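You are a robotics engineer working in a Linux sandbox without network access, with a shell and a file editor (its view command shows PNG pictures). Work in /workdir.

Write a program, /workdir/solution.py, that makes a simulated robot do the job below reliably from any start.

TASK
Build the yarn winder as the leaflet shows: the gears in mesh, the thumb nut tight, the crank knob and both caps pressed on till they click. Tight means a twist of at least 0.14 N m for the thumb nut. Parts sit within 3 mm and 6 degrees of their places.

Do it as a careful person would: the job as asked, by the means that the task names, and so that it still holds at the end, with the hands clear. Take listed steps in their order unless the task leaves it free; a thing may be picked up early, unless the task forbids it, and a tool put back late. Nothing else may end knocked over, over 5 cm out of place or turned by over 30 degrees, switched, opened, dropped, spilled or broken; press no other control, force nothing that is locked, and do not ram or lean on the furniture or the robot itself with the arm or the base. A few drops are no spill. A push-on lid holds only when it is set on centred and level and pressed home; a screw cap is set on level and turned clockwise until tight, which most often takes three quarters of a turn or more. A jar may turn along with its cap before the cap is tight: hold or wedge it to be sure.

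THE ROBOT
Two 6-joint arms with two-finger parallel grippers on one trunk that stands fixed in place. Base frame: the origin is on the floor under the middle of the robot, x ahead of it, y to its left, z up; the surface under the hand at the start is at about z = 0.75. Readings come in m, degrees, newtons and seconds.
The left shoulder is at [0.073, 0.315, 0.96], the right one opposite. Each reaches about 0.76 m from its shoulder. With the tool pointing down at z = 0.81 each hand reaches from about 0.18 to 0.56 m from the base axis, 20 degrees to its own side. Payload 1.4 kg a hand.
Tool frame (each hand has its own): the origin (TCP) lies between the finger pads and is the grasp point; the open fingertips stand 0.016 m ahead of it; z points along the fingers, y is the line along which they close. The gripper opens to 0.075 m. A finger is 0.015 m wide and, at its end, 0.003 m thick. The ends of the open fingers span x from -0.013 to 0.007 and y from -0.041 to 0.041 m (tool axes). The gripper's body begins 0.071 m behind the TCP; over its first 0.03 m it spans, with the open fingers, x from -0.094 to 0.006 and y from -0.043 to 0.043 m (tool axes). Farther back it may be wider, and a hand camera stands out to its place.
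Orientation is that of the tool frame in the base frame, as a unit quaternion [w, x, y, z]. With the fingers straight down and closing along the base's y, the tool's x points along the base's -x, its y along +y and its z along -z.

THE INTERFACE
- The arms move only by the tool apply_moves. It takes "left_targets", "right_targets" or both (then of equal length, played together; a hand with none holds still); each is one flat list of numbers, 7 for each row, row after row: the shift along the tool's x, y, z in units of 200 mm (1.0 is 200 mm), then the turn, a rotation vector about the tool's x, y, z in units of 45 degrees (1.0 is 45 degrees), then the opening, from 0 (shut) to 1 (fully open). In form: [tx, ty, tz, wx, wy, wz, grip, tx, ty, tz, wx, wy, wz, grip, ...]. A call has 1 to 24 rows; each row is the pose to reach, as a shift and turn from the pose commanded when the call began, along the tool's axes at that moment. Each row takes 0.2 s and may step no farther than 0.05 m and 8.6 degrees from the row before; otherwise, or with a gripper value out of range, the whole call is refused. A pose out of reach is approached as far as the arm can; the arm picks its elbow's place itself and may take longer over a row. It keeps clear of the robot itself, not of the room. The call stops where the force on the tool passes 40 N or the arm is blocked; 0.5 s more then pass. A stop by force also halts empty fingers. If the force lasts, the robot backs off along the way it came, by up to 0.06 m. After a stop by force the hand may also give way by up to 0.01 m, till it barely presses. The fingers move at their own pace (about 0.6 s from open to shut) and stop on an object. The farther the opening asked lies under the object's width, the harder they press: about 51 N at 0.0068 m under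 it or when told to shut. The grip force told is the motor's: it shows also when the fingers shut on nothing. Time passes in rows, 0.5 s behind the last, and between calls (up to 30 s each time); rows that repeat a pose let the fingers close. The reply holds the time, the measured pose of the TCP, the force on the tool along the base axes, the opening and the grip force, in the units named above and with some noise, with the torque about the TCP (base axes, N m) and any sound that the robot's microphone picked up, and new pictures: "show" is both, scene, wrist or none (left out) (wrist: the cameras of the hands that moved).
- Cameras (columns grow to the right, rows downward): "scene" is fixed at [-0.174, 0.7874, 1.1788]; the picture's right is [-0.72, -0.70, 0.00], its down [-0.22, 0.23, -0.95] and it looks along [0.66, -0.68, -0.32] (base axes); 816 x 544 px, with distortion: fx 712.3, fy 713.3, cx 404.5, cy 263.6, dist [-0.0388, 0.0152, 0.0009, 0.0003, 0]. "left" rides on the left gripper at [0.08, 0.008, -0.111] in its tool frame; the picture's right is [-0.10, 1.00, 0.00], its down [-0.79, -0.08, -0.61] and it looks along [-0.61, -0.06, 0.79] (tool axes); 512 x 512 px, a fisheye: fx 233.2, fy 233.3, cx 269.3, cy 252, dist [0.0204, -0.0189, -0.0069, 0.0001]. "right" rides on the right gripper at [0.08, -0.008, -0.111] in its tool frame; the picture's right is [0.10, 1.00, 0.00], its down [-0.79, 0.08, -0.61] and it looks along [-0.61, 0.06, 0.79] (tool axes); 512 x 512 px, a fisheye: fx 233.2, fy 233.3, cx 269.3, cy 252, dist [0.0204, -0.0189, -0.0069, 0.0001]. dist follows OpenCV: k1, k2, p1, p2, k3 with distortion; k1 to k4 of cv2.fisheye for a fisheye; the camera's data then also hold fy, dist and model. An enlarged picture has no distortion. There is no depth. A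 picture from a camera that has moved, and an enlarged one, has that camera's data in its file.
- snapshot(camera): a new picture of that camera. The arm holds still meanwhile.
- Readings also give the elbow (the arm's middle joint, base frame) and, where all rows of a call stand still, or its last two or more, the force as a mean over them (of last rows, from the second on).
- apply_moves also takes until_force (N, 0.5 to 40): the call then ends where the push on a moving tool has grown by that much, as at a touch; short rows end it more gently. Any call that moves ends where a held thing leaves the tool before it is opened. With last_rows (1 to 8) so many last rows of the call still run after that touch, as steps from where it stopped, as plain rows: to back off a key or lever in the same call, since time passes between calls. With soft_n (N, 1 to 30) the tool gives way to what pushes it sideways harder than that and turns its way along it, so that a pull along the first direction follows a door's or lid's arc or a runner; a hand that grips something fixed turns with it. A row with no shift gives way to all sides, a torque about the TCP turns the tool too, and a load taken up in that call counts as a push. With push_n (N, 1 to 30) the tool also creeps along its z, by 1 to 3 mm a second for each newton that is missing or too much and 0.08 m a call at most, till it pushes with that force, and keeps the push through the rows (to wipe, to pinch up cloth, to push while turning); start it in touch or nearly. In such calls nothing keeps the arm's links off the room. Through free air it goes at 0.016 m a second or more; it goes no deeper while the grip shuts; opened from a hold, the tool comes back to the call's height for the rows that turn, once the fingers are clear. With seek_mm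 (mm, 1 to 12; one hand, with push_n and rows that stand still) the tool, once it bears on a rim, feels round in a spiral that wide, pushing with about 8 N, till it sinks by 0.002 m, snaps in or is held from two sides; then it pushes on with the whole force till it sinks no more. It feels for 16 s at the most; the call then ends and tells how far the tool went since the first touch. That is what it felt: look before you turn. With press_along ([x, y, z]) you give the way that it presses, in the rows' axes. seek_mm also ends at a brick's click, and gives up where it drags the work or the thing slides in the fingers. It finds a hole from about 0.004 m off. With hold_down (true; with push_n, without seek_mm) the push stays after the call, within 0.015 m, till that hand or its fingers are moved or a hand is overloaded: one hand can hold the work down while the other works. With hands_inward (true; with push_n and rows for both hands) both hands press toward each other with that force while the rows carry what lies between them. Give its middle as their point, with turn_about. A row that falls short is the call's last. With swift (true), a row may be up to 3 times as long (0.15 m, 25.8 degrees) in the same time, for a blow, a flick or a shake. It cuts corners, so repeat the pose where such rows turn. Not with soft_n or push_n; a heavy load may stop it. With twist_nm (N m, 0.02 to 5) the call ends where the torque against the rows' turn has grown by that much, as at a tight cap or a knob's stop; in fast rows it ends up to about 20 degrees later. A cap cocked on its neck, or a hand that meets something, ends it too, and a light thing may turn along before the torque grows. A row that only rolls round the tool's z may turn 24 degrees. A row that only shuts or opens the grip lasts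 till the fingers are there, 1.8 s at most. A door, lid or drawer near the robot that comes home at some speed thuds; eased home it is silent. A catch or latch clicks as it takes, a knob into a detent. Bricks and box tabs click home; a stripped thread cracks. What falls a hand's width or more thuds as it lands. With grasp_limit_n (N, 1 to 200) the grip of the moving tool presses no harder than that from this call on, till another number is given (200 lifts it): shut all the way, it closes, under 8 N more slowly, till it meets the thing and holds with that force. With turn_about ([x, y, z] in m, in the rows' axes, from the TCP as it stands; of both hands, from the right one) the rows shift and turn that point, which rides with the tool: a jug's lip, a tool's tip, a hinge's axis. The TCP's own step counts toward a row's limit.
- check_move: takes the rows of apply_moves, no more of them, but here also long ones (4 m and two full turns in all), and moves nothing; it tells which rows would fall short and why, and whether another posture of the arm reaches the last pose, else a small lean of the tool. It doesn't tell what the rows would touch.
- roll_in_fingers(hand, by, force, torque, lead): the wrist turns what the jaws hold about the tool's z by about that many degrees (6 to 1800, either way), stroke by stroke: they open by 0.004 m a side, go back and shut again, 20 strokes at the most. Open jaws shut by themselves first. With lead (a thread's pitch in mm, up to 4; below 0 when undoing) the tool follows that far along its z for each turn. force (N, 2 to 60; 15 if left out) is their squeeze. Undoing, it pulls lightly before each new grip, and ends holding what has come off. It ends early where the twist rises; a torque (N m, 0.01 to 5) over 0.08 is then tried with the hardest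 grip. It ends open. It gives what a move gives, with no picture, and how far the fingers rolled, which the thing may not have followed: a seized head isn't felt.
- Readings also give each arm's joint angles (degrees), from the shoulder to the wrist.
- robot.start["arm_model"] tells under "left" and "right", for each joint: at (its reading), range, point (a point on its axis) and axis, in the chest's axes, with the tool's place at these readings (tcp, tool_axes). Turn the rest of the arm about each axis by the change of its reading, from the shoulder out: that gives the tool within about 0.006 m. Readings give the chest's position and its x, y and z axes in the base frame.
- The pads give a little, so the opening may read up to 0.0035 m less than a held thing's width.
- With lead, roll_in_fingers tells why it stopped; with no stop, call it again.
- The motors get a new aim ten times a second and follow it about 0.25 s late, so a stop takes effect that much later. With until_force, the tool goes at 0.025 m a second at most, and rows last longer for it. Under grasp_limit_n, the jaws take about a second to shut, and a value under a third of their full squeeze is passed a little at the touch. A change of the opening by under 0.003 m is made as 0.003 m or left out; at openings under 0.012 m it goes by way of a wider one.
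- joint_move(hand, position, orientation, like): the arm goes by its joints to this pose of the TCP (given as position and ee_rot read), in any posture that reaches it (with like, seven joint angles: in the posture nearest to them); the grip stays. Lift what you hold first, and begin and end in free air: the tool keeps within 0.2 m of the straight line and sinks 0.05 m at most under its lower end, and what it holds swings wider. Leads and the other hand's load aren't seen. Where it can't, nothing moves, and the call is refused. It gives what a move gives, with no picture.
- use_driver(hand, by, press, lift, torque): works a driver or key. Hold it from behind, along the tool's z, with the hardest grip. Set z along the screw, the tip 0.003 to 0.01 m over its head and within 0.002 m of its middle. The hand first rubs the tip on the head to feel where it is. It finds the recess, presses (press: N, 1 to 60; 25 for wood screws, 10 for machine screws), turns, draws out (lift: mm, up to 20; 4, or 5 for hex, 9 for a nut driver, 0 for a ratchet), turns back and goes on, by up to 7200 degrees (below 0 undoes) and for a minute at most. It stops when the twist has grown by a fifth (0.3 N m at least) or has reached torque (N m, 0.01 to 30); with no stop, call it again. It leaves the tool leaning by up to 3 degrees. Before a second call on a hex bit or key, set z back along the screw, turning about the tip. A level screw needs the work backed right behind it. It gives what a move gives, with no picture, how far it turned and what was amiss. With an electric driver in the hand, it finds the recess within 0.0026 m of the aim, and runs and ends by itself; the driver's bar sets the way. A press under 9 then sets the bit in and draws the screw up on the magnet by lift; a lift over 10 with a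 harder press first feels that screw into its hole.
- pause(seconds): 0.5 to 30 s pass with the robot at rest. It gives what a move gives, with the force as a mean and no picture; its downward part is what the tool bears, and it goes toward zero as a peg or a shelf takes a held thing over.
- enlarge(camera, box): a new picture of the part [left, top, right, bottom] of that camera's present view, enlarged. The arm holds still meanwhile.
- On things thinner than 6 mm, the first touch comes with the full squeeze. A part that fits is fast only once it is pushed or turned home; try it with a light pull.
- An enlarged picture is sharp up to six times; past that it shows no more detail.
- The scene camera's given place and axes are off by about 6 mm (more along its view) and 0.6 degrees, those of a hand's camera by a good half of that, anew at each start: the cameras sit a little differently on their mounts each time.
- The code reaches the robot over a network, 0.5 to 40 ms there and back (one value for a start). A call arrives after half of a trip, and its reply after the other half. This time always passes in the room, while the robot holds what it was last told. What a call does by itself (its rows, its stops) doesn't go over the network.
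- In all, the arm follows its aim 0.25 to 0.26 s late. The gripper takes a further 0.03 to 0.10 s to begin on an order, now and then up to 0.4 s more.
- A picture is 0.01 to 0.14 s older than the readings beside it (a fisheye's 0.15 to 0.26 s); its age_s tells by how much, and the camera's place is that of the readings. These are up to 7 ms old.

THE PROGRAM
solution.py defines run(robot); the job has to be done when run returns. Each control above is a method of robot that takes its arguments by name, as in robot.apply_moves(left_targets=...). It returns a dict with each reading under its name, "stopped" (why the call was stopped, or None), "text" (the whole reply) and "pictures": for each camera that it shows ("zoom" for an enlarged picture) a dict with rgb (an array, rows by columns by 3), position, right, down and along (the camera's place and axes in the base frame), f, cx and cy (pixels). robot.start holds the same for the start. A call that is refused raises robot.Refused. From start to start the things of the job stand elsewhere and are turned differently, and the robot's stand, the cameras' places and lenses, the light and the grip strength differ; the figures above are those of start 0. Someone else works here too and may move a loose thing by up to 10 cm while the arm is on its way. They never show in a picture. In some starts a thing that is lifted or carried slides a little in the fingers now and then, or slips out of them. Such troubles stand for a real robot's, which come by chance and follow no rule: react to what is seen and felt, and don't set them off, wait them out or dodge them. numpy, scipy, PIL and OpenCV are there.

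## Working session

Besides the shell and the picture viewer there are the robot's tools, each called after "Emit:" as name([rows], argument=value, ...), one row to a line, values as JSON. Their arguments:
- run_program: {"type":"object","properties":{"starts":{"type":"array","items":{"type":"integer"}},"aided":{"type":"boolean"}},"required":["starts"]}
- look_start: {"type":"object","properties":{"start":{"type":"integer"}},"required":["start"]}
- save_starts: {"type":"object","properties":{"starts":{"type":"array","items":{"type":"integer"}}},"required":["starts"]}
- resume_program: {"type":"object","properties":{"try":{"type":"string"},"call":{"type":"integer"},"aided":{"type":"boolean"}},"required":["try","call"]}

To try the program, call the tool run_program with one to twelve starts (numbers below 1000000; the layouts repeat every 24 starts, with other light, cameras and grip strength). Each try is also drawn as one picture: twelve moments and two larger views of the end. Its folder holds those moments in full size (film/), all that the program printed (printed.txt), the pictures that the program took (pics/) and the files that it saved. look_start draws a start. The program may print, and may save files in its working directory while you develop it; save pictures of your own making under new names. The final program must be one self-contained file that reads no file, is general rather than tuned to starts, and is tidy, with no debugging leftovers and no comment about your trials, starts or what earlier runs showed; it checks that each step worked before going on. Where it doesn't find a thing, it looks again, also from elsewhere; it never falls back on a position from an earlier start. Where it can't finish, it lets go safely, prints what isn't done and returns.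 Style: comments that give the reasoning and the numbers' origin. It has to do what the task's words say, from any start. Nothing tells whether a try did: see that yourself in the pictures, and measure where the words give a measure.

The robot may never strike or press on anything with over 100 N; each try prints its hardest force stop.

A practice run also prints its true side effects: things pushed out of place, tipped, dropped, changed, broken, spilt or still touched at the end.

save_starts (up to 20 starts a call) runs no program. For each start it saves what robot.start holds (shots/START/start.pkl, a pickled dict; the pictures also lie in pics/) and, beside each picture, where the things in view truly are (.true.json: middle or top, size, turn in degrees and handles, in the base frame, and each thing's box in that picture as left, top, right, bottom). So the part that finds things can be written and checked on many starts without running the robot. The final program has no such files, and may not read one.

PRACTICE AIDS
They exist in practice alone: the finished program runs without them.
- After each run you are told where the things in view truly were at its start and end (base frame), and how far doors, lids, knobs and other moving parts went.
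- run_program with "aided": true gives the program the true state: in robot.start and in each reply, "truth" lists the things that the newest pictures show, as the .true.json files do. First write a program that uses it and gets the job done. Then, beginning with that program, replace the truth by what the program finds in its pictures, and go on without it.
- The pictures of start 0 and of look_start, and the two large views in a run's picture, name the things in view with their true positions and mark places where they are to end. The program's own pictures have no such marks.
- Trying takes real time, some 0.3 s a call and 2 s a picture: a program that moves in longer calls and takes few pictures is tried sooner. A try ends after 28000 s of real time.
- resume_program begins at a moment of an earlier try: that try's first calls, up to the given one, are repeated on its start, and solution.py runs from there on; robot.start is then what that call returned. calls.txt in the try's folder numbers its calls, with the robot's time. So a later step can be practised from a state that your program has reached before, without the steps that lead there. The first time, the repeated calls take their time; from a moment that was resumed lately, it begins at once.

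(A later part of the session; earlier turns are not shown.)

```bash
                seat = self.base.pose @ self.seat(NUT)
                T, share = fit_spin(NUT, shifted(seat, height * EZ), views[:1], within((.4, .4, 1.2), (1, 1, 6)), self.blinds(NUT))
                say('  nut', stroke, turned / DEG, height * 1e3, mm(inv(seat) @ T), share, lag / DEG); shot(views[0], NUT.shape, T)  #DBG
                self.places[NUT], height = T, (T - seat)[2, 3]
                if height < lowest - .7 * MM:
                    turned, lowest = 0, height
                if share < .3 or turned > 3 * 360 * DEG:
                    self.let_go(arm)
                    raise Trouble('the thumb nut does not go down')
                arm.arrive(tool(0), 1.2 * MM, 5 * MM if stroke else 12 * MM)
            arm.set_grip(0)
            axis, angle, stalls = (self.base.pose @ self.seat(NUT))[:3, 3], 0, 0
            while angle < sweep - 3 * DEG and stalls < 2:
                step = 4 if lag > 1.3 * DEG or height < .6 * MM else 15 if height < 2.5 * MM else 30
                aim = min(angle + step * DEG, sweep + 1 * DEG)
                arm.press(tool(np.linspace(angle, aim, 5)[1:]), axis, 5)
                lag = yaw_of(arm.tool @ inv(tool(aim)))
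                if height < 1.5 * MM: say('     ', aim / DEG, lag / DEG, said(arm))  #DBG
                angle, stalls = aim - lag, stalls + 1 if lag > 2.5 * DEG else 0
            turned += angle
            height = max(height - THREAD * angle / (2 * np.pi), 0)
            arm.press(tool(angle), axis, 0)
            if stalls == 2:
                return self.let_go(arm)
            arm.set_grip(NUT.widths[0] + JAW_ROOM)
            arm.follow(arm.motors(tool(np.linspace(angle, 0, 20), 4 * MM)))

    def mount(self, part):
        """Put one part in its place, and make sure that it is there."""
        if part not in self.places:
            raise Trouble('the %s is nowhere to be seen' % part.name)
        seat = self.base.pose @ self.seat(part)
        if not on_peg(self.places[part], seat, SEATS[part][3] * MM):
            arm, seat = self.fetch(part)
            for height in dict.fromkeys(SEATS[part][2:]):
                lined_up = self.line_up(arm, seat, (height + 8) * MM)
                seat = inv(self.base.pose) @ lined_up
            self.push_home(arm, self.peck(arm, lined_up, height * MM))
        elif part is not NUT:  # left there by an attempt that did not get it home
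            arm = self.grasp(part, Stop(part, self.places[part], self.arms, self.obstacles(part)).costs + own_costs(part))
            self.push_home(arm, spin(yaw_of(arm.held), (*arm.held[:2, 3], seat[2, 3])))
        if part is NUT:
            self.screw()
        T = self.inspect(part, level(inv(self.base.pose) @ self.places[part]))
        if T is None or abs((T - self.seat(part))[2, 3]) > 2 * MM:
            raise Trouble('the %s is not in its place' % part.name)
        del self.places[part]
        self.mounted[part] = spin(yaw_of(T), self.seat(part)[:3, 3])


def on_peg(T, seat, entry):
    off = (T - seat)[:3, 3]
    return norm(off[:2]) < 4 * MM and off[2] < entry - 1 * MM and T[2, 2] > .95
E
cat >> dev/hooks.py <<'E'
def judge(job,part,T):
    d=getattr(job.robot,'truth',{})
    if T is None or part.name not in d or 'gear board' not in d or 'cone board' not in d: return ''
    t=d[part.name]; c=apply(gauge(job,d),t['centre']); return f"err {norm(apply(T,part.shape.middle)-c+[0,0,.001])*1e3:.1f} tilt {np.arccos(T[2,2])/DEG:.0f}/{t['tilt']}"
E
sed -i "s/in('Job','Arm'/in('Job','Bench','Arm'/" dev/hooks.py
cat > dev/tplan.py <<'E'
exec(open('/workdir/dev/env.py').read())
from multiprocessing import Pool
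cv2.setNumThreads(1); say=lambda *a:None
def world(n):
    f=f'/workdir/dev/w{n}.pkl'
    if os.path.exists(f): return load(f)
    job,Z,d,L=load(glob.glob(f'/workdir/runs/02[45]_start{n}/look.pkl')[0]); views=list(job.stations); G=gauge(job,d); job.__dict__.pop('base',0)
    H=find_holder(views,job.fixtures[2]); job.furniture=[(PLATFORM,pose()),(LEAFLET,L),(HOLDER_BULK,H)]; job.places={p:H@T for p,T in HOLDER_SLOTS.items()}
    for p in SEARCH_ORDER[2:]: job.places[p]=recognise(p,apply(G,d[p.name]['centre']),Z[p.name],job.fixtures,job.blinds())[0]
    job.stations=None
    for a in job.arms: a.wide=None; a.reply=None
    save(job,f); return job
def one(n):
    job=world(n); out=[]; t0=time.time()
    for p in PARTS:
        txt=p.name.split()[p in(NUT,KNOB,PLATE,CONE)]+('cap' if p in(CONE_CAP,) else '')
        for k in range(5):
            start,seat=Stop(p,job.places[p],job.arms,job.obstacles(p)),job.seat_stop(p)
            costs,stops=route(p,start,seat,lambda:job.spare_stops(p))
            if costs.min()==np.inf: txt+=f' FAIL(pick {(start.costs+own_costs(p)).min():.1f} seat {(seat.putting()+own_costs(p)).min():.1f} spots {len(stops)-1})'; T=job.base.pose@job.seat(p); break
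            i=np.unravel_index(costs.argmin(),costs.shape); arm=job.arms[i[0]]; arm.hold=inv(p.holds[i[1:]]); arm.width=p.widths[i[1]]
            c,T,stop=min(((*s.offer(arm),s) for s in stops),key=lambda o:o[0])
            txt+=f' {arm.name[0]}{LEANS[i[2]]/DEG:.0f}:{start.costs[i]:.1f}/{c-stop.to_go:.1f}'
            if stop is seat: break
            txt+='^' if T[2,2]>.5 else '_'; job.places[p]=T
        if p is NUT:
            try: a,h,sw=job.plan_stroke(); txt+=f' [{a.name[0]}{np.arccos(-h[2,2])/DEG:.0f} {sw/DEG:.0f}]'
            except Trouble: txt+=' NOSTROKE'
        del job.places[p]; job.mounted[p]=inv(job.base.pose)@T; out.append(txt)
    print(n,f'({time.time()-t0:.0f}s)','; '.join(out),flush=True)
if __name__=='__main__':
    with Pool(2) as P: P.map(one,[int(a) for a in sys.argv[1:]] or [0,1,2,4,5,6,9,10,11,15,17,22,23],1)
E
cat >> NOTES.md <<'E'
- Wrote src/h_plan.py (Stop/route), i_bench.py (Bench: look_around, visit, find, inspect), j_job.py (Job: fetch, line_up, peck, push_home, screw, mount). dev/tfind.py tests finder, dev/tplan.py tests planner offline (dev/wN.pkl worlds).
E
export OMP_NUM_THREADS=1; python3 dev/tplan.py
```

```text
1 (3s) large l0:0.1/0.1; medium l0:0.1/0.3; small l-20:0.3/0.6; nut l0:0.9/0.3 [l10 150]; axle l0:1.1/0.6; knob l-50:2.5/1.0; plate r50:1.1/1.3; cone r30:0.3/0.3; conecap r20:1.2/0.5; tall r40:0.5/0.7; short r-20:1.0/0.9
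0 (9s) large l30:0.3/0.9; medium l0:0.0/0.6; small l-20:0.4/0.6; nut l30:1.2/0.5 [r40 90]; axle l0:1.1/0.8; knob l-60:1.3/1.7; plate r50:1.0/1.3; cone FAIL(pick inf seat 0.1 spots 65); conecap r30:1.2/0.7; tall r40:0.5/0.6; short r-10:0.5/0.7
2 (4s) large l0:0.1/0.1; medium l0:0.0/0.0; small l-20:0.2/0.4; nut l0:0.5/0.1 [lnan 150]; axle l0:1.1/0.4; knob l60:1.9/1.4; plate r-20:0.4/0.8; cone r30:0.3/0.3; conecap l10:1.1/0.4; tall r40:0.5/0.7; short r50:0.7/0.9
4 (22s) large l40:0.5/0.5; medium r40:0.5/0.5; small r50:0.7/1.8; nut l40:1.9/0.6 [r10 150]; axle l50:1.0/1.5; knob r-60:2.0/1.3; plate r-20:0.5/0.7; cone r130:0.4/1.3_ r60:0.4/1.0; conecap r20:1.0/0.5; tall r70:1.3/2.0_ r90:0.7/1.4_ l70:1.4/1.4; short r60:1.0/2.4_ r90:0.7/1.4_ l60:2.0/1.2
5 (7s) large l0:0.3/0.1; medium l0:0.0/0.4; small l-20:0.1/0.4; nut l20:1.4/0.3 [l10 150]; axle l0:1.5/0.8; knob l60:1.6/1.2; plate r50:1.0/1.3; cone l50:0.7/0.7; conecap l0:1.3/0.6; tall r60:1.0/1.1; short r60:1.0/2.4_ l-40:2.2/0.7
6 (11s) large l20:0.2/0.5; medium l0:0.0/0.3; small l-20:0.2/0.5; nut l-10:0.7/0.5 [l40 120]; axle l0:0.9/0.6; knob l-60:1.2/1.7; plate l50:1.0/1.3; cone l30:0.4/0.3; conecap l10:0.9/0.8; tall l60:1.1/1.0; short r60:1.0/2.5_ l-90:0.7/1.6_ l60:1.8/1.0
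9 (10s) large l-10:0.3/0.1; medium l-10:0.0/0.6; small l-20:0.2/0.5; nut l20:1.3/0.3 [l10 150]; axle l0:1.4/1.1; knob FAIL(pick inf seat 0.0 spots 65); plate l50:0.9/1.3; cone r60:0.6/1.0; conecap l20:1.0/0.5; tall r40:0.5/0.6; short FAIL(pick 0.0 seat inf spots 120)
10 (8s) large l50:0.8/1.4; medium l60:0.9/1.5; small l50:0.7/1.7; nut l50:1.8/0.9 [l60 60]; axle l90:1.4/1.6_ l60:2.0/1.9; knob r30:0.5/0.5; plate r50:1.1/1.3; cone r30:0.3/0.3; conecap r20:1.9/0.5; tall r40:0.5/0.8; short r50:0.7/1.0
11 (11s) large l0:0.1/0.1; medium l-20:0.2/0.2; small l-20:0.2/0.4; nut l0:0.4/0.1 [l0 150]; axle l0:1.4/0.4; knob l70:1.5/2.1; plate l50:1.0/1.4; cone l-60:0.4/1.3; conecap r20:1.5/0.5; tall FAIL(pick 0.0 seat inf spots 120); short FAIL(pick 0.0 seat inf spots 120)
15 (3s) large l20:0.3/0.2; medium l0:0.0/0.2; small l-20:0.2/0.6; nut l20:1.1/0.3 [l10 150]; axle l0:1.2/0.5; knob l0:0.0/0.1; plate l50:1.1/1.3; cone r40:0.5/0.5; conecap l20:1.9/0.5; tall r40:0.5/0.6; short r40:0.8/0.6
17 (16s) large l20:0.3/0.2; medium l40:0.5/0.6; small l50:0.7/1.7; nut l0:0.5/0.5 [l20 150]; axle FAIL(pick inf seat 0.8 spots 65); knob l70:1.7/1.6; plate r-20:0.5/0.5; cone r130:0.4/1.1_ l70:0.2/1.3; conecap r-10:0.8/1.0; tall r-10:0.3/0.3; short r-10:0.3/0.3
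22 (12s) large l30:0.3/0.4; medium l40:0.5/0.8; small r60:1.0/1.0; nut l30:1.6/0.4 [l40 120]; axle l40:1.4/1.6; knob FAIL(pick inf seat 0.1 spots 65); plate r50:1.0/1.3; cone r130:0.6/1.1_ l60:0.6/1.0; conecap r30:0.7/0.9; tall r40:0.5/0.6; short r-10:0.8/0.5
23 (8s) large l50:0.7/1.4; medium l0:0.0/0.0^ r10:0.0/0.2; small l60:1.2/1.0; nut l50:2.3/0.9 [r40 60]; axle FAIL(pick inf seat 0.7 spots 52); knob l70:1.2/2.2; plate r-20:0.5/0.6; cone r30:0.3/0.3; conecap r10:1.3/0.4; tall r40:0.5/0.8; short r50:0.7/1.0/workdir/dev/tplan.py:27: RuntimeWarning: invalid value encountered in arccos
  try: a,h,sw=job.plan_stroke(); txt+=f' [{a.name[0]}{np.arccos(-h[2,2])/DEG:.0f} {sw/DEG:.0f}]'
```

```bash
cd /workdir && wc -l src/*.py dev/*.py && ls runs | tail -30
```

```text
   123 src/a_head.py
   118 src/b_kin.py
    93 src/c1_shape.py
   234 src/c2_view.py
   184 src/d_models.py
   160 src/f1_survey.py
   149 src/f2_find.py
   206 src/g_arm.py
    89 src/h_plan.py
   199 src/i_bench.py
   251 src/j_job.py
    18 dev/armdev.py
    74 dev/ba.py
     7 dev/build.py
    24 dev/c5.py
    36 dev/cal.py
    19 dev/cam.py
     7 dev/common.py
     2 dev/devglob.py
    13 dev/env.py
    35 dev/exp.py
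    51 dev/fitfinger.py
    58 dev/fitparts.py
    34 dev/fitshape.py
    72 dev/hooks.py
    37 dev/kin.py
    16 dev/mksv.py
    12 dev/mont.py
     7 dev/p1.py
    22 dev/partfit.py
    22 dev/parts0.py
    16 dev/survey_prog.py
     9 dev/t.py
    19 dev/t1.py
    10 dev/t2.py
    30 dev/t3.py
    21 dev/t4.py
     9 dev/t5.py
    33 dev/t6.py
    28 dev/tfind.py
    32 dev/tplan.py
     6 dev/truth.py
     6 dev/v1.py
    12 dev/v2.py
    17 dev/v3.py
   132 dev/vis.py
  2752 total
009_start20
010_start3
011_start3
012_start3
013_start3
014_start3
015_start3
016_start3
017_start3
018_start17
018_start23
018_start3
019_start3
020_start3
021_start3
022_start3
023_start3
024_start0
025_start1
025_start10
025_start11
025_start15
025_start17
025_start2
025_start22
025_start23
025_start4
025_start5
025_start6
025_start9
```

```bash
cd /workdir && cat src/a_head.py src/b_kin.py src/d_models.py
```

```text
import itertools

import cv2
import numpy as np
from scipy.spatial.transform import Rotation

MM = 1e-3
DEG = np.pi / 180
EX, EY, EZ = np.eye(3)
TABLE = 0.75


class Trouble(Exception):
    """A step did not work out; the caller may try it again."""


# ---------------------------------------------------------------- geometry
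# Poses are 4 x 4 matrices. Most helpers also take stacks of them.

def norm(v):
    return np.linalg.norm(v, axis=-1)


def unit(v):
    v = np.asarray(v, float)
    return v / (norm(v)[..., None] + 1e-12)


def rot(v):
    v = np.asarray(v, float)
    return Rotation.from_rotvec(v.reshape(-1, 3)).as_matrix().reshape(v.shape + (3,))


def about(axis, angle):
    return rot(np.multiply.outer(angle, axis))


def rotvec(R):
    return Rotation.from_matrix(R.reshape(-1, 3, 3)).as_rotvec().reshape(R.shape[:-1])


def pose(R=np.eye(3), p=(0, 0, 0)):
    p = np.asarray(p, float)
    T = np.zeros(np.broadcast_shapes(R.shape[:-2], p.shape[:-1]) + (4, 4))
    T[..., :3, :3], T[..., :3, 3], T[..., 3, 3] = R, p, 1
    return T


def turned_by(R, v):
    return np.einsum('...ij,...j->...i', R, v)


def inv(T):
    R = np.swapaxes(T[..., :3, :3], -1, -2)
    return pose(R, -turned_by(R, T[..., :3, 3]))


def apply(T, X):
    """Points X as T places them; a stack of poses gives a stack of point sets."""
    X = np.asarray(X, float)
    shift = T[..., None, :3, 3] if T.ndim > 2 and X.ndim > 1 else T[..., :3, 3]
    return X @ np.swapaxes(T[..., :3, :3], -1, -2) + shift


def twist(d):
    """Pose from a shift (first three numbers) and a rotation vector."""
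    d = np.asarray(d, float)
    return pose(rot(d[..., 3:]), d[..., :3])


def untwist(T):
    return np.concatenate([T[..., :3, 3], rotvec(T[..., :3, :3])], -1)


def adjoint(T):
    """Turns a small twist in the frame T into the same twist in the frame that T is given in."""
    R = T[:3, :3]
    return np.block([[R, np.cross(T[:3, 3], R.T).T], [np.zeros((3, 3)), R]])


def shifted(T, d):
    return pose(T[..., :3, :3], T[..., :3, 3] + d)


def spin(angle, p=(0, 0, 0)):
    return pose(about(EZ, angle), p)


def yaw_of(T):
    return np.arctan2(T[1, 0], T[0, 0])


def angle_between(a, b):
    return np.arctan2(norm(np.cross(a, b)), np.sum(np.multiply(a, b), -1))


def turn_onto(a, b):
    """The smallest rotation that takes direction a to direction b."""
    axis = np.cross(a, b)
    if norm(axis) < 1e-6:
        axis = np.cross(a, EX if abs(a[0]) < .9 else EY)
    return rot(unit(axis) * angle_between(a, b))


def wrap(a, period=2 * np.pi):
    return (a + period / 2) % period - period / 2


def rigid(T):
    """The pose cleaned of rounding errors, which grow quickly when poses are chained."""
    u, _, vt = np.linalg.svd(T[:3, :3])
    return pose(u @ vt, T[:3, 3])


def tool_axes(heading, lean, side=0.0):
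    """Fingers down, then leaning forward by lean; the camera trails behind the heading."""
    return about(EZ, heading) @ about(EX, side) @ about(-EY, lean) @ np.diag([-1., 1, -1])


def blend(A, B, s):
    """Poses on the straight way from A to B."""
    R = A[:3, :3] @ about(rotvec(A[:3, :3].T @ B[:3, :3]), s)
    return pose(R, A[:3, 3] + np.multiply.outer(s, B[:3, 3] - A[:3, 3]))
# ---------------------------------------------------------------- the arm's joints

class Chain:
    """An arm as its motors read it.

    Angles count from the pose with the upper arm upright and the tool level and ahead. There the
    joints turn about the base's z, y, y, y, z and x, which allows a closed solution.
    """
    AXES = np.array([EZ, EY, EY, EY, EZ, EX])
    LEVEL = np.array([0, 0, 90, 0, 90, 0])
    TOOL = np.array([[0., 0, 1], [0, 1, 0], [-1, 0, 0]])

    def __init__(self, start, name):
        model = start['arm_model'][name]
        at, limits, points, axes = (np.array(model[k], float)[[0, 1, 3, 4, 5, 6]]
                                    for k in ('at', 'range', 'point', 'axis'))
        T, origins, signs = pose(p=start['chest position']), [], []
        for i in range(6):
            origins.append(apply(T, points[i]))
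            signs.append(np.sign(T[:3, :3] @ axes[i] @ self.AXES[i]))
            R = about(unit(axes[i]), (self.LEVEL[i] - at[i]) * DEG)
            T = T @ pose(R, points[i] - R @ points[i])
        origins[4] = origins[5] = np.r_[origins[4][:2], origins[5][2]]  # the wrist axes meet
        self.foot = origins[0]
        self.links = np.diff(origins + [apply(T, model['tcp'])], axis=0) * [1, 0, 1]
        self.limits = np.sort((limits - self.LEVEL[:, None]) * np.array(signs)[:, None]) * DEG

    def frames(self, angles):
        """The tool's pose, and each joint's place and axis."""
        R, p, places, axes = np.eye(3), self.foot + 0 * angles[..., :1], [], []
        for i in range(6):
            R = R @ about(self.AXES[i], angles[..., i])
            places.append(p)
            axes.append(R @ self.AXES[i])
            p = p + R @ self.links[i]
        return pose(R @ self.TOOL, p), np.stack(places, -2), np.stack(axes, -2)

    def tool(self, angles):
        return self.frames(angles)[0]

    def solve(self, T):
        R = T[..., :3, :3] @ self.TOOL.T
        wrist = T[..., :3, 3] - R @ self.links[5] - self.foot
        swing = np.arctan2(wrist[..., 1], wrist[..., 0])
        M = about(EZ, -swing) @ R
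        pitch = np.arctan2(-M[..., 2, 0], M[..., 0, 0])
        # In the arm's upright plane, as complex numbers.
        first, upper, fore, hand = self.links[:4, 0] + 1j * self.links[:4, 2]
        span = norm(wrist[..., :2]) + 1j * wrist[..., 2] - first - hand * np.exp(-1j * pitch)
        cos = (abs(span) ** 2 - abs(upper) ** 2 - abs(fore) ** 2) / abs(2 * upper * fore)
        elbow = np.arccos(np.clip(cos, -1, 1)) - np.angle(upper / fore)
        shoulder = np.angle((upper + fore * np.exp(-1j * elbow)) / span)
        return np.stack([swing, shoulder, elbow, wrap(pitch - shoulder - elbow),
                         np.arcsin(np.clip(M[..., 1, 0], -1, 1)),
                         np.arctan2(-M[..., 1, 2], M[..., 1, 1])], -1)

    def slack(self, angles):
        """Angle left to the nearest limit. A nearly straight elbow and a wrist bent fully
        sideways count as limits too: there small moves of the tool need large ones of the joints."""
        upper, fore = self.links[1:3, 0] + 1j * self.links[1:3, 2]
        room = np.minimum(angles - self.limits[:, 0], self.limits[:, 1] - angles).min(-1)
        bend = angles[..., 2] + np.angle(upper / fore)
        return np.minimum(room, np.minimum((bend - 14 * DEG) / 2, 78 * DEG - abs(angles[..., 4])))

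    def within_limits(self, angles):
        low, high = self.limits.T + [[2 * DEG], [-2 * DEG]]
        low[2] = -60 * DEG  # keeps the elbow bent by 16 degrees
        return np.clip(angles, low, high)

    def weight_torques(self, angles):
        """Torque of the links' weight on each joint. The masses (kg) are rough guesses: the
        calibration scales each torque anyway."""
        T, P, A = self.frames(angles)
        lumps = [(1.0, (P[..., 1, :] + P[..., 2, :]) / 2, 2), (1.0, (P[..., 2, :] + P[..., 3, :]) / 2, 3),
                 (0.4, P[..., 4, :], 4), (0.9, apply(T, [-.04, 0, -.125]), 6)]
        return sum((np.cross(place[..., None, :] - P, -9.8 * mass * EZ) * A).sum(-1) * (np.arange(6) < n)
                   for mass, place, n in lumps)


class Calibration:
    """How the true arm differs from its readings: an offset and a give under load at each joint,
    a shift and tilt of the arm's foot, and one of the camera on its mount."""
    SPREAD = np.r_[[3 * DEG] * 6, 1e-6, [.5 * DEG] * 4, 1e-6,
                   [20 * MM] * 3, [.7 * DEG] * 3, [3 * MM] * 3, [.4 * DEG] * 3]

    def __init__(self, chain, mount):
        self.chain, self.x = chain, np.zeros(len(self.SPREAD))
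        self.mount = mount  # the camera in the tool's frame, as told
        self.eye = mount    # the same as measured on the fingers

    def errors(self, angles, x):
        foot = pose(p=self.chain.foot)
        return (x[..., :6] + x[..., 6:12] * self.chain.weight_torques(angles),
                foot @ twist(x[..., 12:18]) @ inv(foot), self.mount @ twist(x[..., 18:]))

    def camera(self, told, x=None):
        """True pose of the camera from the pose that came with its picture."""
        angles = self.chain.solve(told @ inv(self.mount))
        give, foot, mount = self.errors(angles, self.x if x is None else x)
        return foot @ self.chain.tool(angles + give) @ mount

    def tool(self, angles):
        give, foot, mount = self.errors(angles, self.x)
        return foot @ self.chain.tool(angles + give) @ mount @ inv(self.eye)

    def joints(self, angles):
        """The true place and axis of each joint."""
        give, foot, _ = self.errors(angles, self.x)
        _, places, axes = self.chain.frames(angles + give)
        return apply(foot, places), axes @ foot[:3, :3].T

    def solve(self, T):
        """The readings at which the tool truly is at T, and their slack."""
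        _, foot, mount = self.errors(np.zeros(6), self.x)
        true = self.chain.solve(inv(foot) @ T @ self.eye @ inv(mount))
        angles = true - self.errors(true, self.x)[0]
        angles = true - self.errors(angles, self.x)[0]
        return angles, np.minimum(self.chain.slack(angles), self.chain.slack(true))
# ---------------------------------------------------------------- the hand, the base and the parts
# Sizes were measured by fitting these models to enlarged pictures from several sides.

GRIP_MAX = 75 * MM
FINGER = np.array([  # sections in the tool's frame: z, front x, back x, inner y, outer y
    (-58, -95, 7.5, 3, 25), (-48, -94.6, 7.5, 3, 23.3), (-42, -63.9, 7.5, 2.6, 20.1),
    (-30, -45.6, 7.5, 2.2, 15), (-15, -30.2, 7.6, 1, 8.5), (-4, -19.9, 7.4, .2, 6.2),
    (6, -11.4, 7.5, 0, 4.45), (15, -3.9, 7.4, .15, 2.85), (16.1, -3.4, 4.9, .65, 2.6)])
PALM = Shape().box(104, 100, -83, -57, (-43, 0)).lathe([(30, -200), (30, -83)], 16, (-40, 0)).done()
PAD = np.array([1.5, 0, 11]) * MM  # the middle of a fingertip's pad


def fingers(opening, step=None):
    shape = Shape(step)
    for side in (1, -1):
        shape.loft([rectangle(back - front, outer - inner, z, ((back + front) / 2, side * (outer + inner + opening / MM) / 2))
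                    for z, front, back, inner, outer in FINGER], creases=False)
    return shape.done()


def beads(a, b, r):
    """A row of balls (x, y, z, radius) from a to b."""
    count = int(norm(np.subtract(b, a)) / max(4, r)) + 2
    return np.c_[np.linspace(a, b, count), np.full(count, r)] * MM


def finger_balls():
    rows = []
    for z in (14.8, 11, 7, 3, -2, -8, -15, -23, -32, -42, -50):
        front, back, inner, outer = (np.interp(z, FINGER[:, 0], column) for column in FINGER.T[1:])
        r = (outer - inner) / 2
        rows.append(beads((front + r - 1, inner + r, z), (back - r, inner + r, z), r))
    return np.vstack(rows)


FINGER_BALLS = finger_balls()
BODY_BALLS = np.vstack(  # rails, motor, camera stalk and camera, each with 3 mm to spare
    [beads((x, -41, z), (x, 41, z), 12) for x in (-86, -65, -43, -21, 0) for z in (-66, -76)]
    + [beads((-42, 0, -100), (-42, 0, -170), 34), beads((0, 0, -112), (65, 0, -112), 10),
       beads((78, -8, -111), (78, 8, -111), 21)])


def hand_balls(opening):
    return np.vstack([FINGER_BALLS * [1, side, 1, 1] + [0, side * opening / 2, 0, 0] for side in (1, -1)] + [BODY_BALLS])


DECK = 20                                                   # top of the base over the table
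THREADED, SHORT, SPINDLE = (-88.1, 0), (-17.3, 0), (23.3, 0)  # the axles, from the base's middle
INNER_SLOT, CORNER_SLOT = (92.3, 0), (127.3, 25.1)
WASHER = DECK + 3.5                                         # the gears run on washers


def base_shape(fine):
    # The wood's edges are rounded, which makes the outline look a little thinner than the board.
    shape = Shape(3.1 if fine else None).box(290, 109.7, .9, DECK - .9, corner=16 * fine, creases=False)
    for at, steps in ((THREADED, [(5, 26), (4, 36.3)]), (SHORT, [(4, 30.1)]), (SPINDLE, [(3, 133.4)])):
        low = DECK
        for r, top in [(9, 3.5)] + steps:
            shape.lathe([(r, low), (r, DECK + top)], 24 if fine else 8, at, tag=1)
            low = DECK + top
    if fine:
        shape.step = 1.5
        for at in (INNER_SLOT, CORNER_SLOT):
            shape.hole(rectangle(7, 12.5, DECK, at), tag=1)
    return shape.done()


BASE, BASE_BULK = base_shape(True), base_shape(False)
BOARD = Shape(6).box(199.6, 249.4, 1.5, 6.5, creases=False).done()
BOARD_BULK = Shape().box(200, 250, 0, 8).done()


def gear(count, root, step):
    """A toothed disc. The teeth's ends are roof-shaped, so that they slide past one another."""
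    shape = Shape(step).lathe([(root, 0), (root, 10)], 2 * count, creases=count > 12)
    tooth = np.array([(-.3, -1.85), (2.2, -1.85), (5.1, -.6), (5.1, .6), (2.2, 1.85), (-.3, 1.85)])
    for turn in about(EZ, np.arange(count) * 2 * np.pi / count):
        shape.loft([np.c_[tooth * [1, width] + [root, 0], [z] * 6] @ turn.T
                    for z, width in ((0, .4), (1.5, 1), (8.5, 1), (10, .4))], creases=False)
    return shape


def bored(shape, r, *ends, n=24):
    for z in ends:
        shape.hole(circle(r, z, n), EZ if z else -EZ)
    return shape


def stack(*steps):
    """A coarse model from (radius, top) of cylinders that stand on one another."""
    shape, low = Shape(), 0
    for r, top in steps:
        shape.lathe([(r, low), (r, top)], 16)
        low = top
    return shape


def guide(top, step=None):
    """A post on a tenon, with a wire ring on top."""
    shape = Shape(step).box(6, 12, 0, 14, tag=2).box(11.8, 15.9, 14, top, corner=1.2 if step else 0, creases=False)
    if not step:
        return shape.box(3, 19, top, top + 19)
    wire = [(circle(1.5, 0, 8) + [0, 8.1, 0]) @ about(EX, a).T + [0, 0, top + 8.8] for a in np.linspace(-60, 240, 11) * DEG]
    for pair in zip(wire, wire[1:]):
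        shape.loft(pair, tag=1, creases=False)
    return shape


LEANS = np.arange(-140, 141, 10) * DEG


class Part:
    """A loose part. Its frame stands at the middle of its foot, z up as in the finished winder.

    shape is the fine model for the pictures, bulk the coarse one for keeping clear. grips lists
    (height, width, first heading) where the fingers may take it; the other headings follow in steps
    of step. It looks the same after a turn by period (0 if round), and its teeth or flats follow
    one another by pitch. lying is the tilt of its axis when it lies on its side."""

    def __init__(self, name, colour, shape, bulk, grips, step=15, period=0, pitch=0, lying=None):
        self.name, self.colour, self.shape, self.bulk = name, colour, shape.done(), bulk.done()
        self.model, self.height = Model(self.shape, colour), self.shape.high[2]
        self.period, self.pitch = period * DEG, pitch * DEG
        self.spins = np.arange(0, 360, step) * DEG
        self.widths = np.array(grips)[:, 1] * MM
        # Poses of the tool in the part's frame, by grip, lean and heading.
        self.holds = np.array([pose(tool_axes(first * DEG + self.spins, LEANS[:, None]), height * MM * EZ) @ pose(p=-PAD)
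                               for height, _, first in grips])
        sides = [about(EZ, heading * DEG) @ about(EY, lying * DEG) @ about(EZ, roll * DEG)
                 for heading in (range(0, 360, 30) if lying else ()) for roll in ((0, 90) if period == 180 else (0,))]
        # The ways it may be found, each with a handicap for being unusual, and the ways to set it down.
        self.attitudes = [(np.eye(3), 0), (about(EY, np.pi), .06)] + [(turn, .03) for turn in sides]
        self.rests = [np.eye(3)] * (period != 180) + sides * (not pitch)
        points = self.shape.points[::len(self.shape.points) // 150]
        self.balls = np.c_[points, np.full(len(points), 2 * MM)]


PIN = (33, 0)
PIN_SHAPE = Shape(1).lathe([(3, 10), (3, 23), (2.2, 24)], 16, PIN, tag=1).done()
HUB = stack((13, 22)).done()
LARGE = Part('large gear', 'red',
             bored(gear(36, 42, 2.5).lathe([(13, 10), (13, 22)], 32), 5.2, 0, 22).lathe([(3, 10), (3, 23), (2.2, 24)], 16, PIN, tag=1),
             stack((47.5, 10), (13, 22)).lathe([(3, 10), (3, 24)], 8, PIN), [(17.5, 26, 0), (19.5, 26, 0)], 15, 360, 10)
MEDIUM = Part('medium gear', 'yellow', bored(gear(20, 22, 2.5).lathe([(11, 10), (11, 18)], 32), 4.2, 0, 18),
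              stack((27.5, 10), (11, 18)), [(16.7, 22, 0), (18.5, 22, 0)], 18, 18, 18)
SMALL = Part('small gear', 'blue',
             bored(gear(12, 12, 1.5).lathe([(11.5, 10), (11.5, 32)], 32).lathe([(9.25, 32), (9.25, 40.4), (7.9, 42)], 6), 3.7, 42, n=6),
             stack((17.3, 10), (11.5, 32), (9.3, 42)), [(22, 23, 0), (28, 23, 0)], 15, 60, 30, 98)
NUT = Part('thumb nut', 'black', bored(Shape(1.5).lathe([(9, 0), (9, 3)], 32).lathe([(14, 3), (14, 14)], 12), 4.3, 0, 14),
           stack((9, 3), (14, 14)), [(8.5, 27, 15), (10.5, 27, 15)], 30, 30, 30, 90)
AXLE_CAP = Part('axle cap', 'black', bored(Shape(1).lathe([(9.05, 0), (9.05, 11.5), (5.6, 13)], 48), 4.3, 0),
                stack((9, 13)), [(7, 18, 0), (9, 18, 0)], lying=90)
KNOB = Part('crank knob', 'beech', bored(Shape(1).lathe([(8, 0), (8, 14), (9.3, 22), (10.05, 29), (9.95, 37), (6, 43)], 48), 3.3, 0),
            stack((8, 14), (10, 43)), [(31, 20, 0)], lying=86)
PLATE = Part('yarn plate', 'white', bored(Shape(2).lathe([(43, 0), (45.05, 2), (45.05, 4)], 96).lathe([(13.9, 4), (13.9, 16)], 6), 9.6, 0, 16, n=6),
             stack((45, 4), (13.9, 16)), [(11.5, 24, 0), (13.5, 24, 0)], 60, 60, 30)
CONE = Part('winding cone', 'teal', bored(bored(Shape(2).lathe([(21, 0), (15, 85)], 64), 3.3, 85), 15.5, 0, n=48),
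            Shape().lathe([(21, 0), (15, 85)], 16), [(55, 35, 0), (70, 33, 0)], lying=94)
CONE_CAP = Part('cone cap', 'white', bored(Shape(1).lathe([(14.05, 0), (14.05, 11.3), (9.3, 13)], 48), 3.3, 0),
                stack((14, 13)), [(7, 28, 0), (9, 28, 0)], lying=90)
TALL, LOW = (Part(name, 'beech', guide(top, 1.5), guide(top),
                  [(z, width, heading) for z in heights for width, heading in ((16, 0), (12, 90))], 180, 180, lying=90)
             for name, top, heights in (('tall yarn guide', 84.7, (50, 72)), ('short yarn guide', 44.7, (28, 36))))
PARTS = [LARGE, MEDIUM, SMALL, NUT, AXLE_CAP, KNOB, PLATE, CONE, CONE_CAP, TALL, LOW]

# Each part's peg, the height of its seat over the table, and how far above its seat it passes over
# the peg's tip and begins to fit closely (mm). The knob's are counted in the large gear's frame.
SEATS = {LARGE: (THREADED, WASHER, 32.8, 32.8), MEDIUM: (SHORT, WASHER, 26.6, 26.6), SMALL: (SPINDLE, WASHER, 130, 130),
         NUT: (THREADED, 46, 10.3, 10.3), AXLE_CAP: (SHORT, 42, 8.1, 8.1), KNOB: (PIN, 10, 14, 14),
         PLATE: (SPINDLE, 55.5, 98, 10), CONE: (SPINDLE, 59.5, 94, 80), CONE_CAP: (SPINDLE, 145, 8.5, 8.5),
         TALL: (INNER_SLOT, 8, 12, 12), LOW: (CORNER_SLOT, 8, 12, 12)}
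MATES = {MEDIUM: LARGE, SMALL: MEDIUM, KNOB: LARGE, PLATE: SMALL}  # whose turn a part has to suit
CLICKING = AXLE_CAP, KNOB, CONE_CAP

HOLDER = Shape(2).box(89.6, 29.4, 7, 23.3, corner=2, creases=False).done()
HOLDER_BULK = Shape().box(90, 30, 0, 24).done()
HOLDER_AT = pose(p=(.04, .095, 0))  # in the cone board's frame
HOLDER_SLOTS = {TALL: pose(p=(-.03, 0, .011)), LOW: pose(p=(.03, 0, .011))}
PLATFORM = Shape().box(400, 900, 0, 905, (-25, 0)).done()  # the robot's own, from the floor

# The leaflet is an A3 sheet that faces the robot and leans back; its frame lies under the sheet's middle.
SHEET_AT = pose(about(EY, 27 * DEG), (0, 0, .132))
SHEET = Shape(8).box(2, 420, -148.5, 148.5, creases=False).done()
LEAFLET = Shape().loft([rectangle(190, 430, -2, (23, 0)), rectangle(52, 430, 270, (92, 0))]).done()
```

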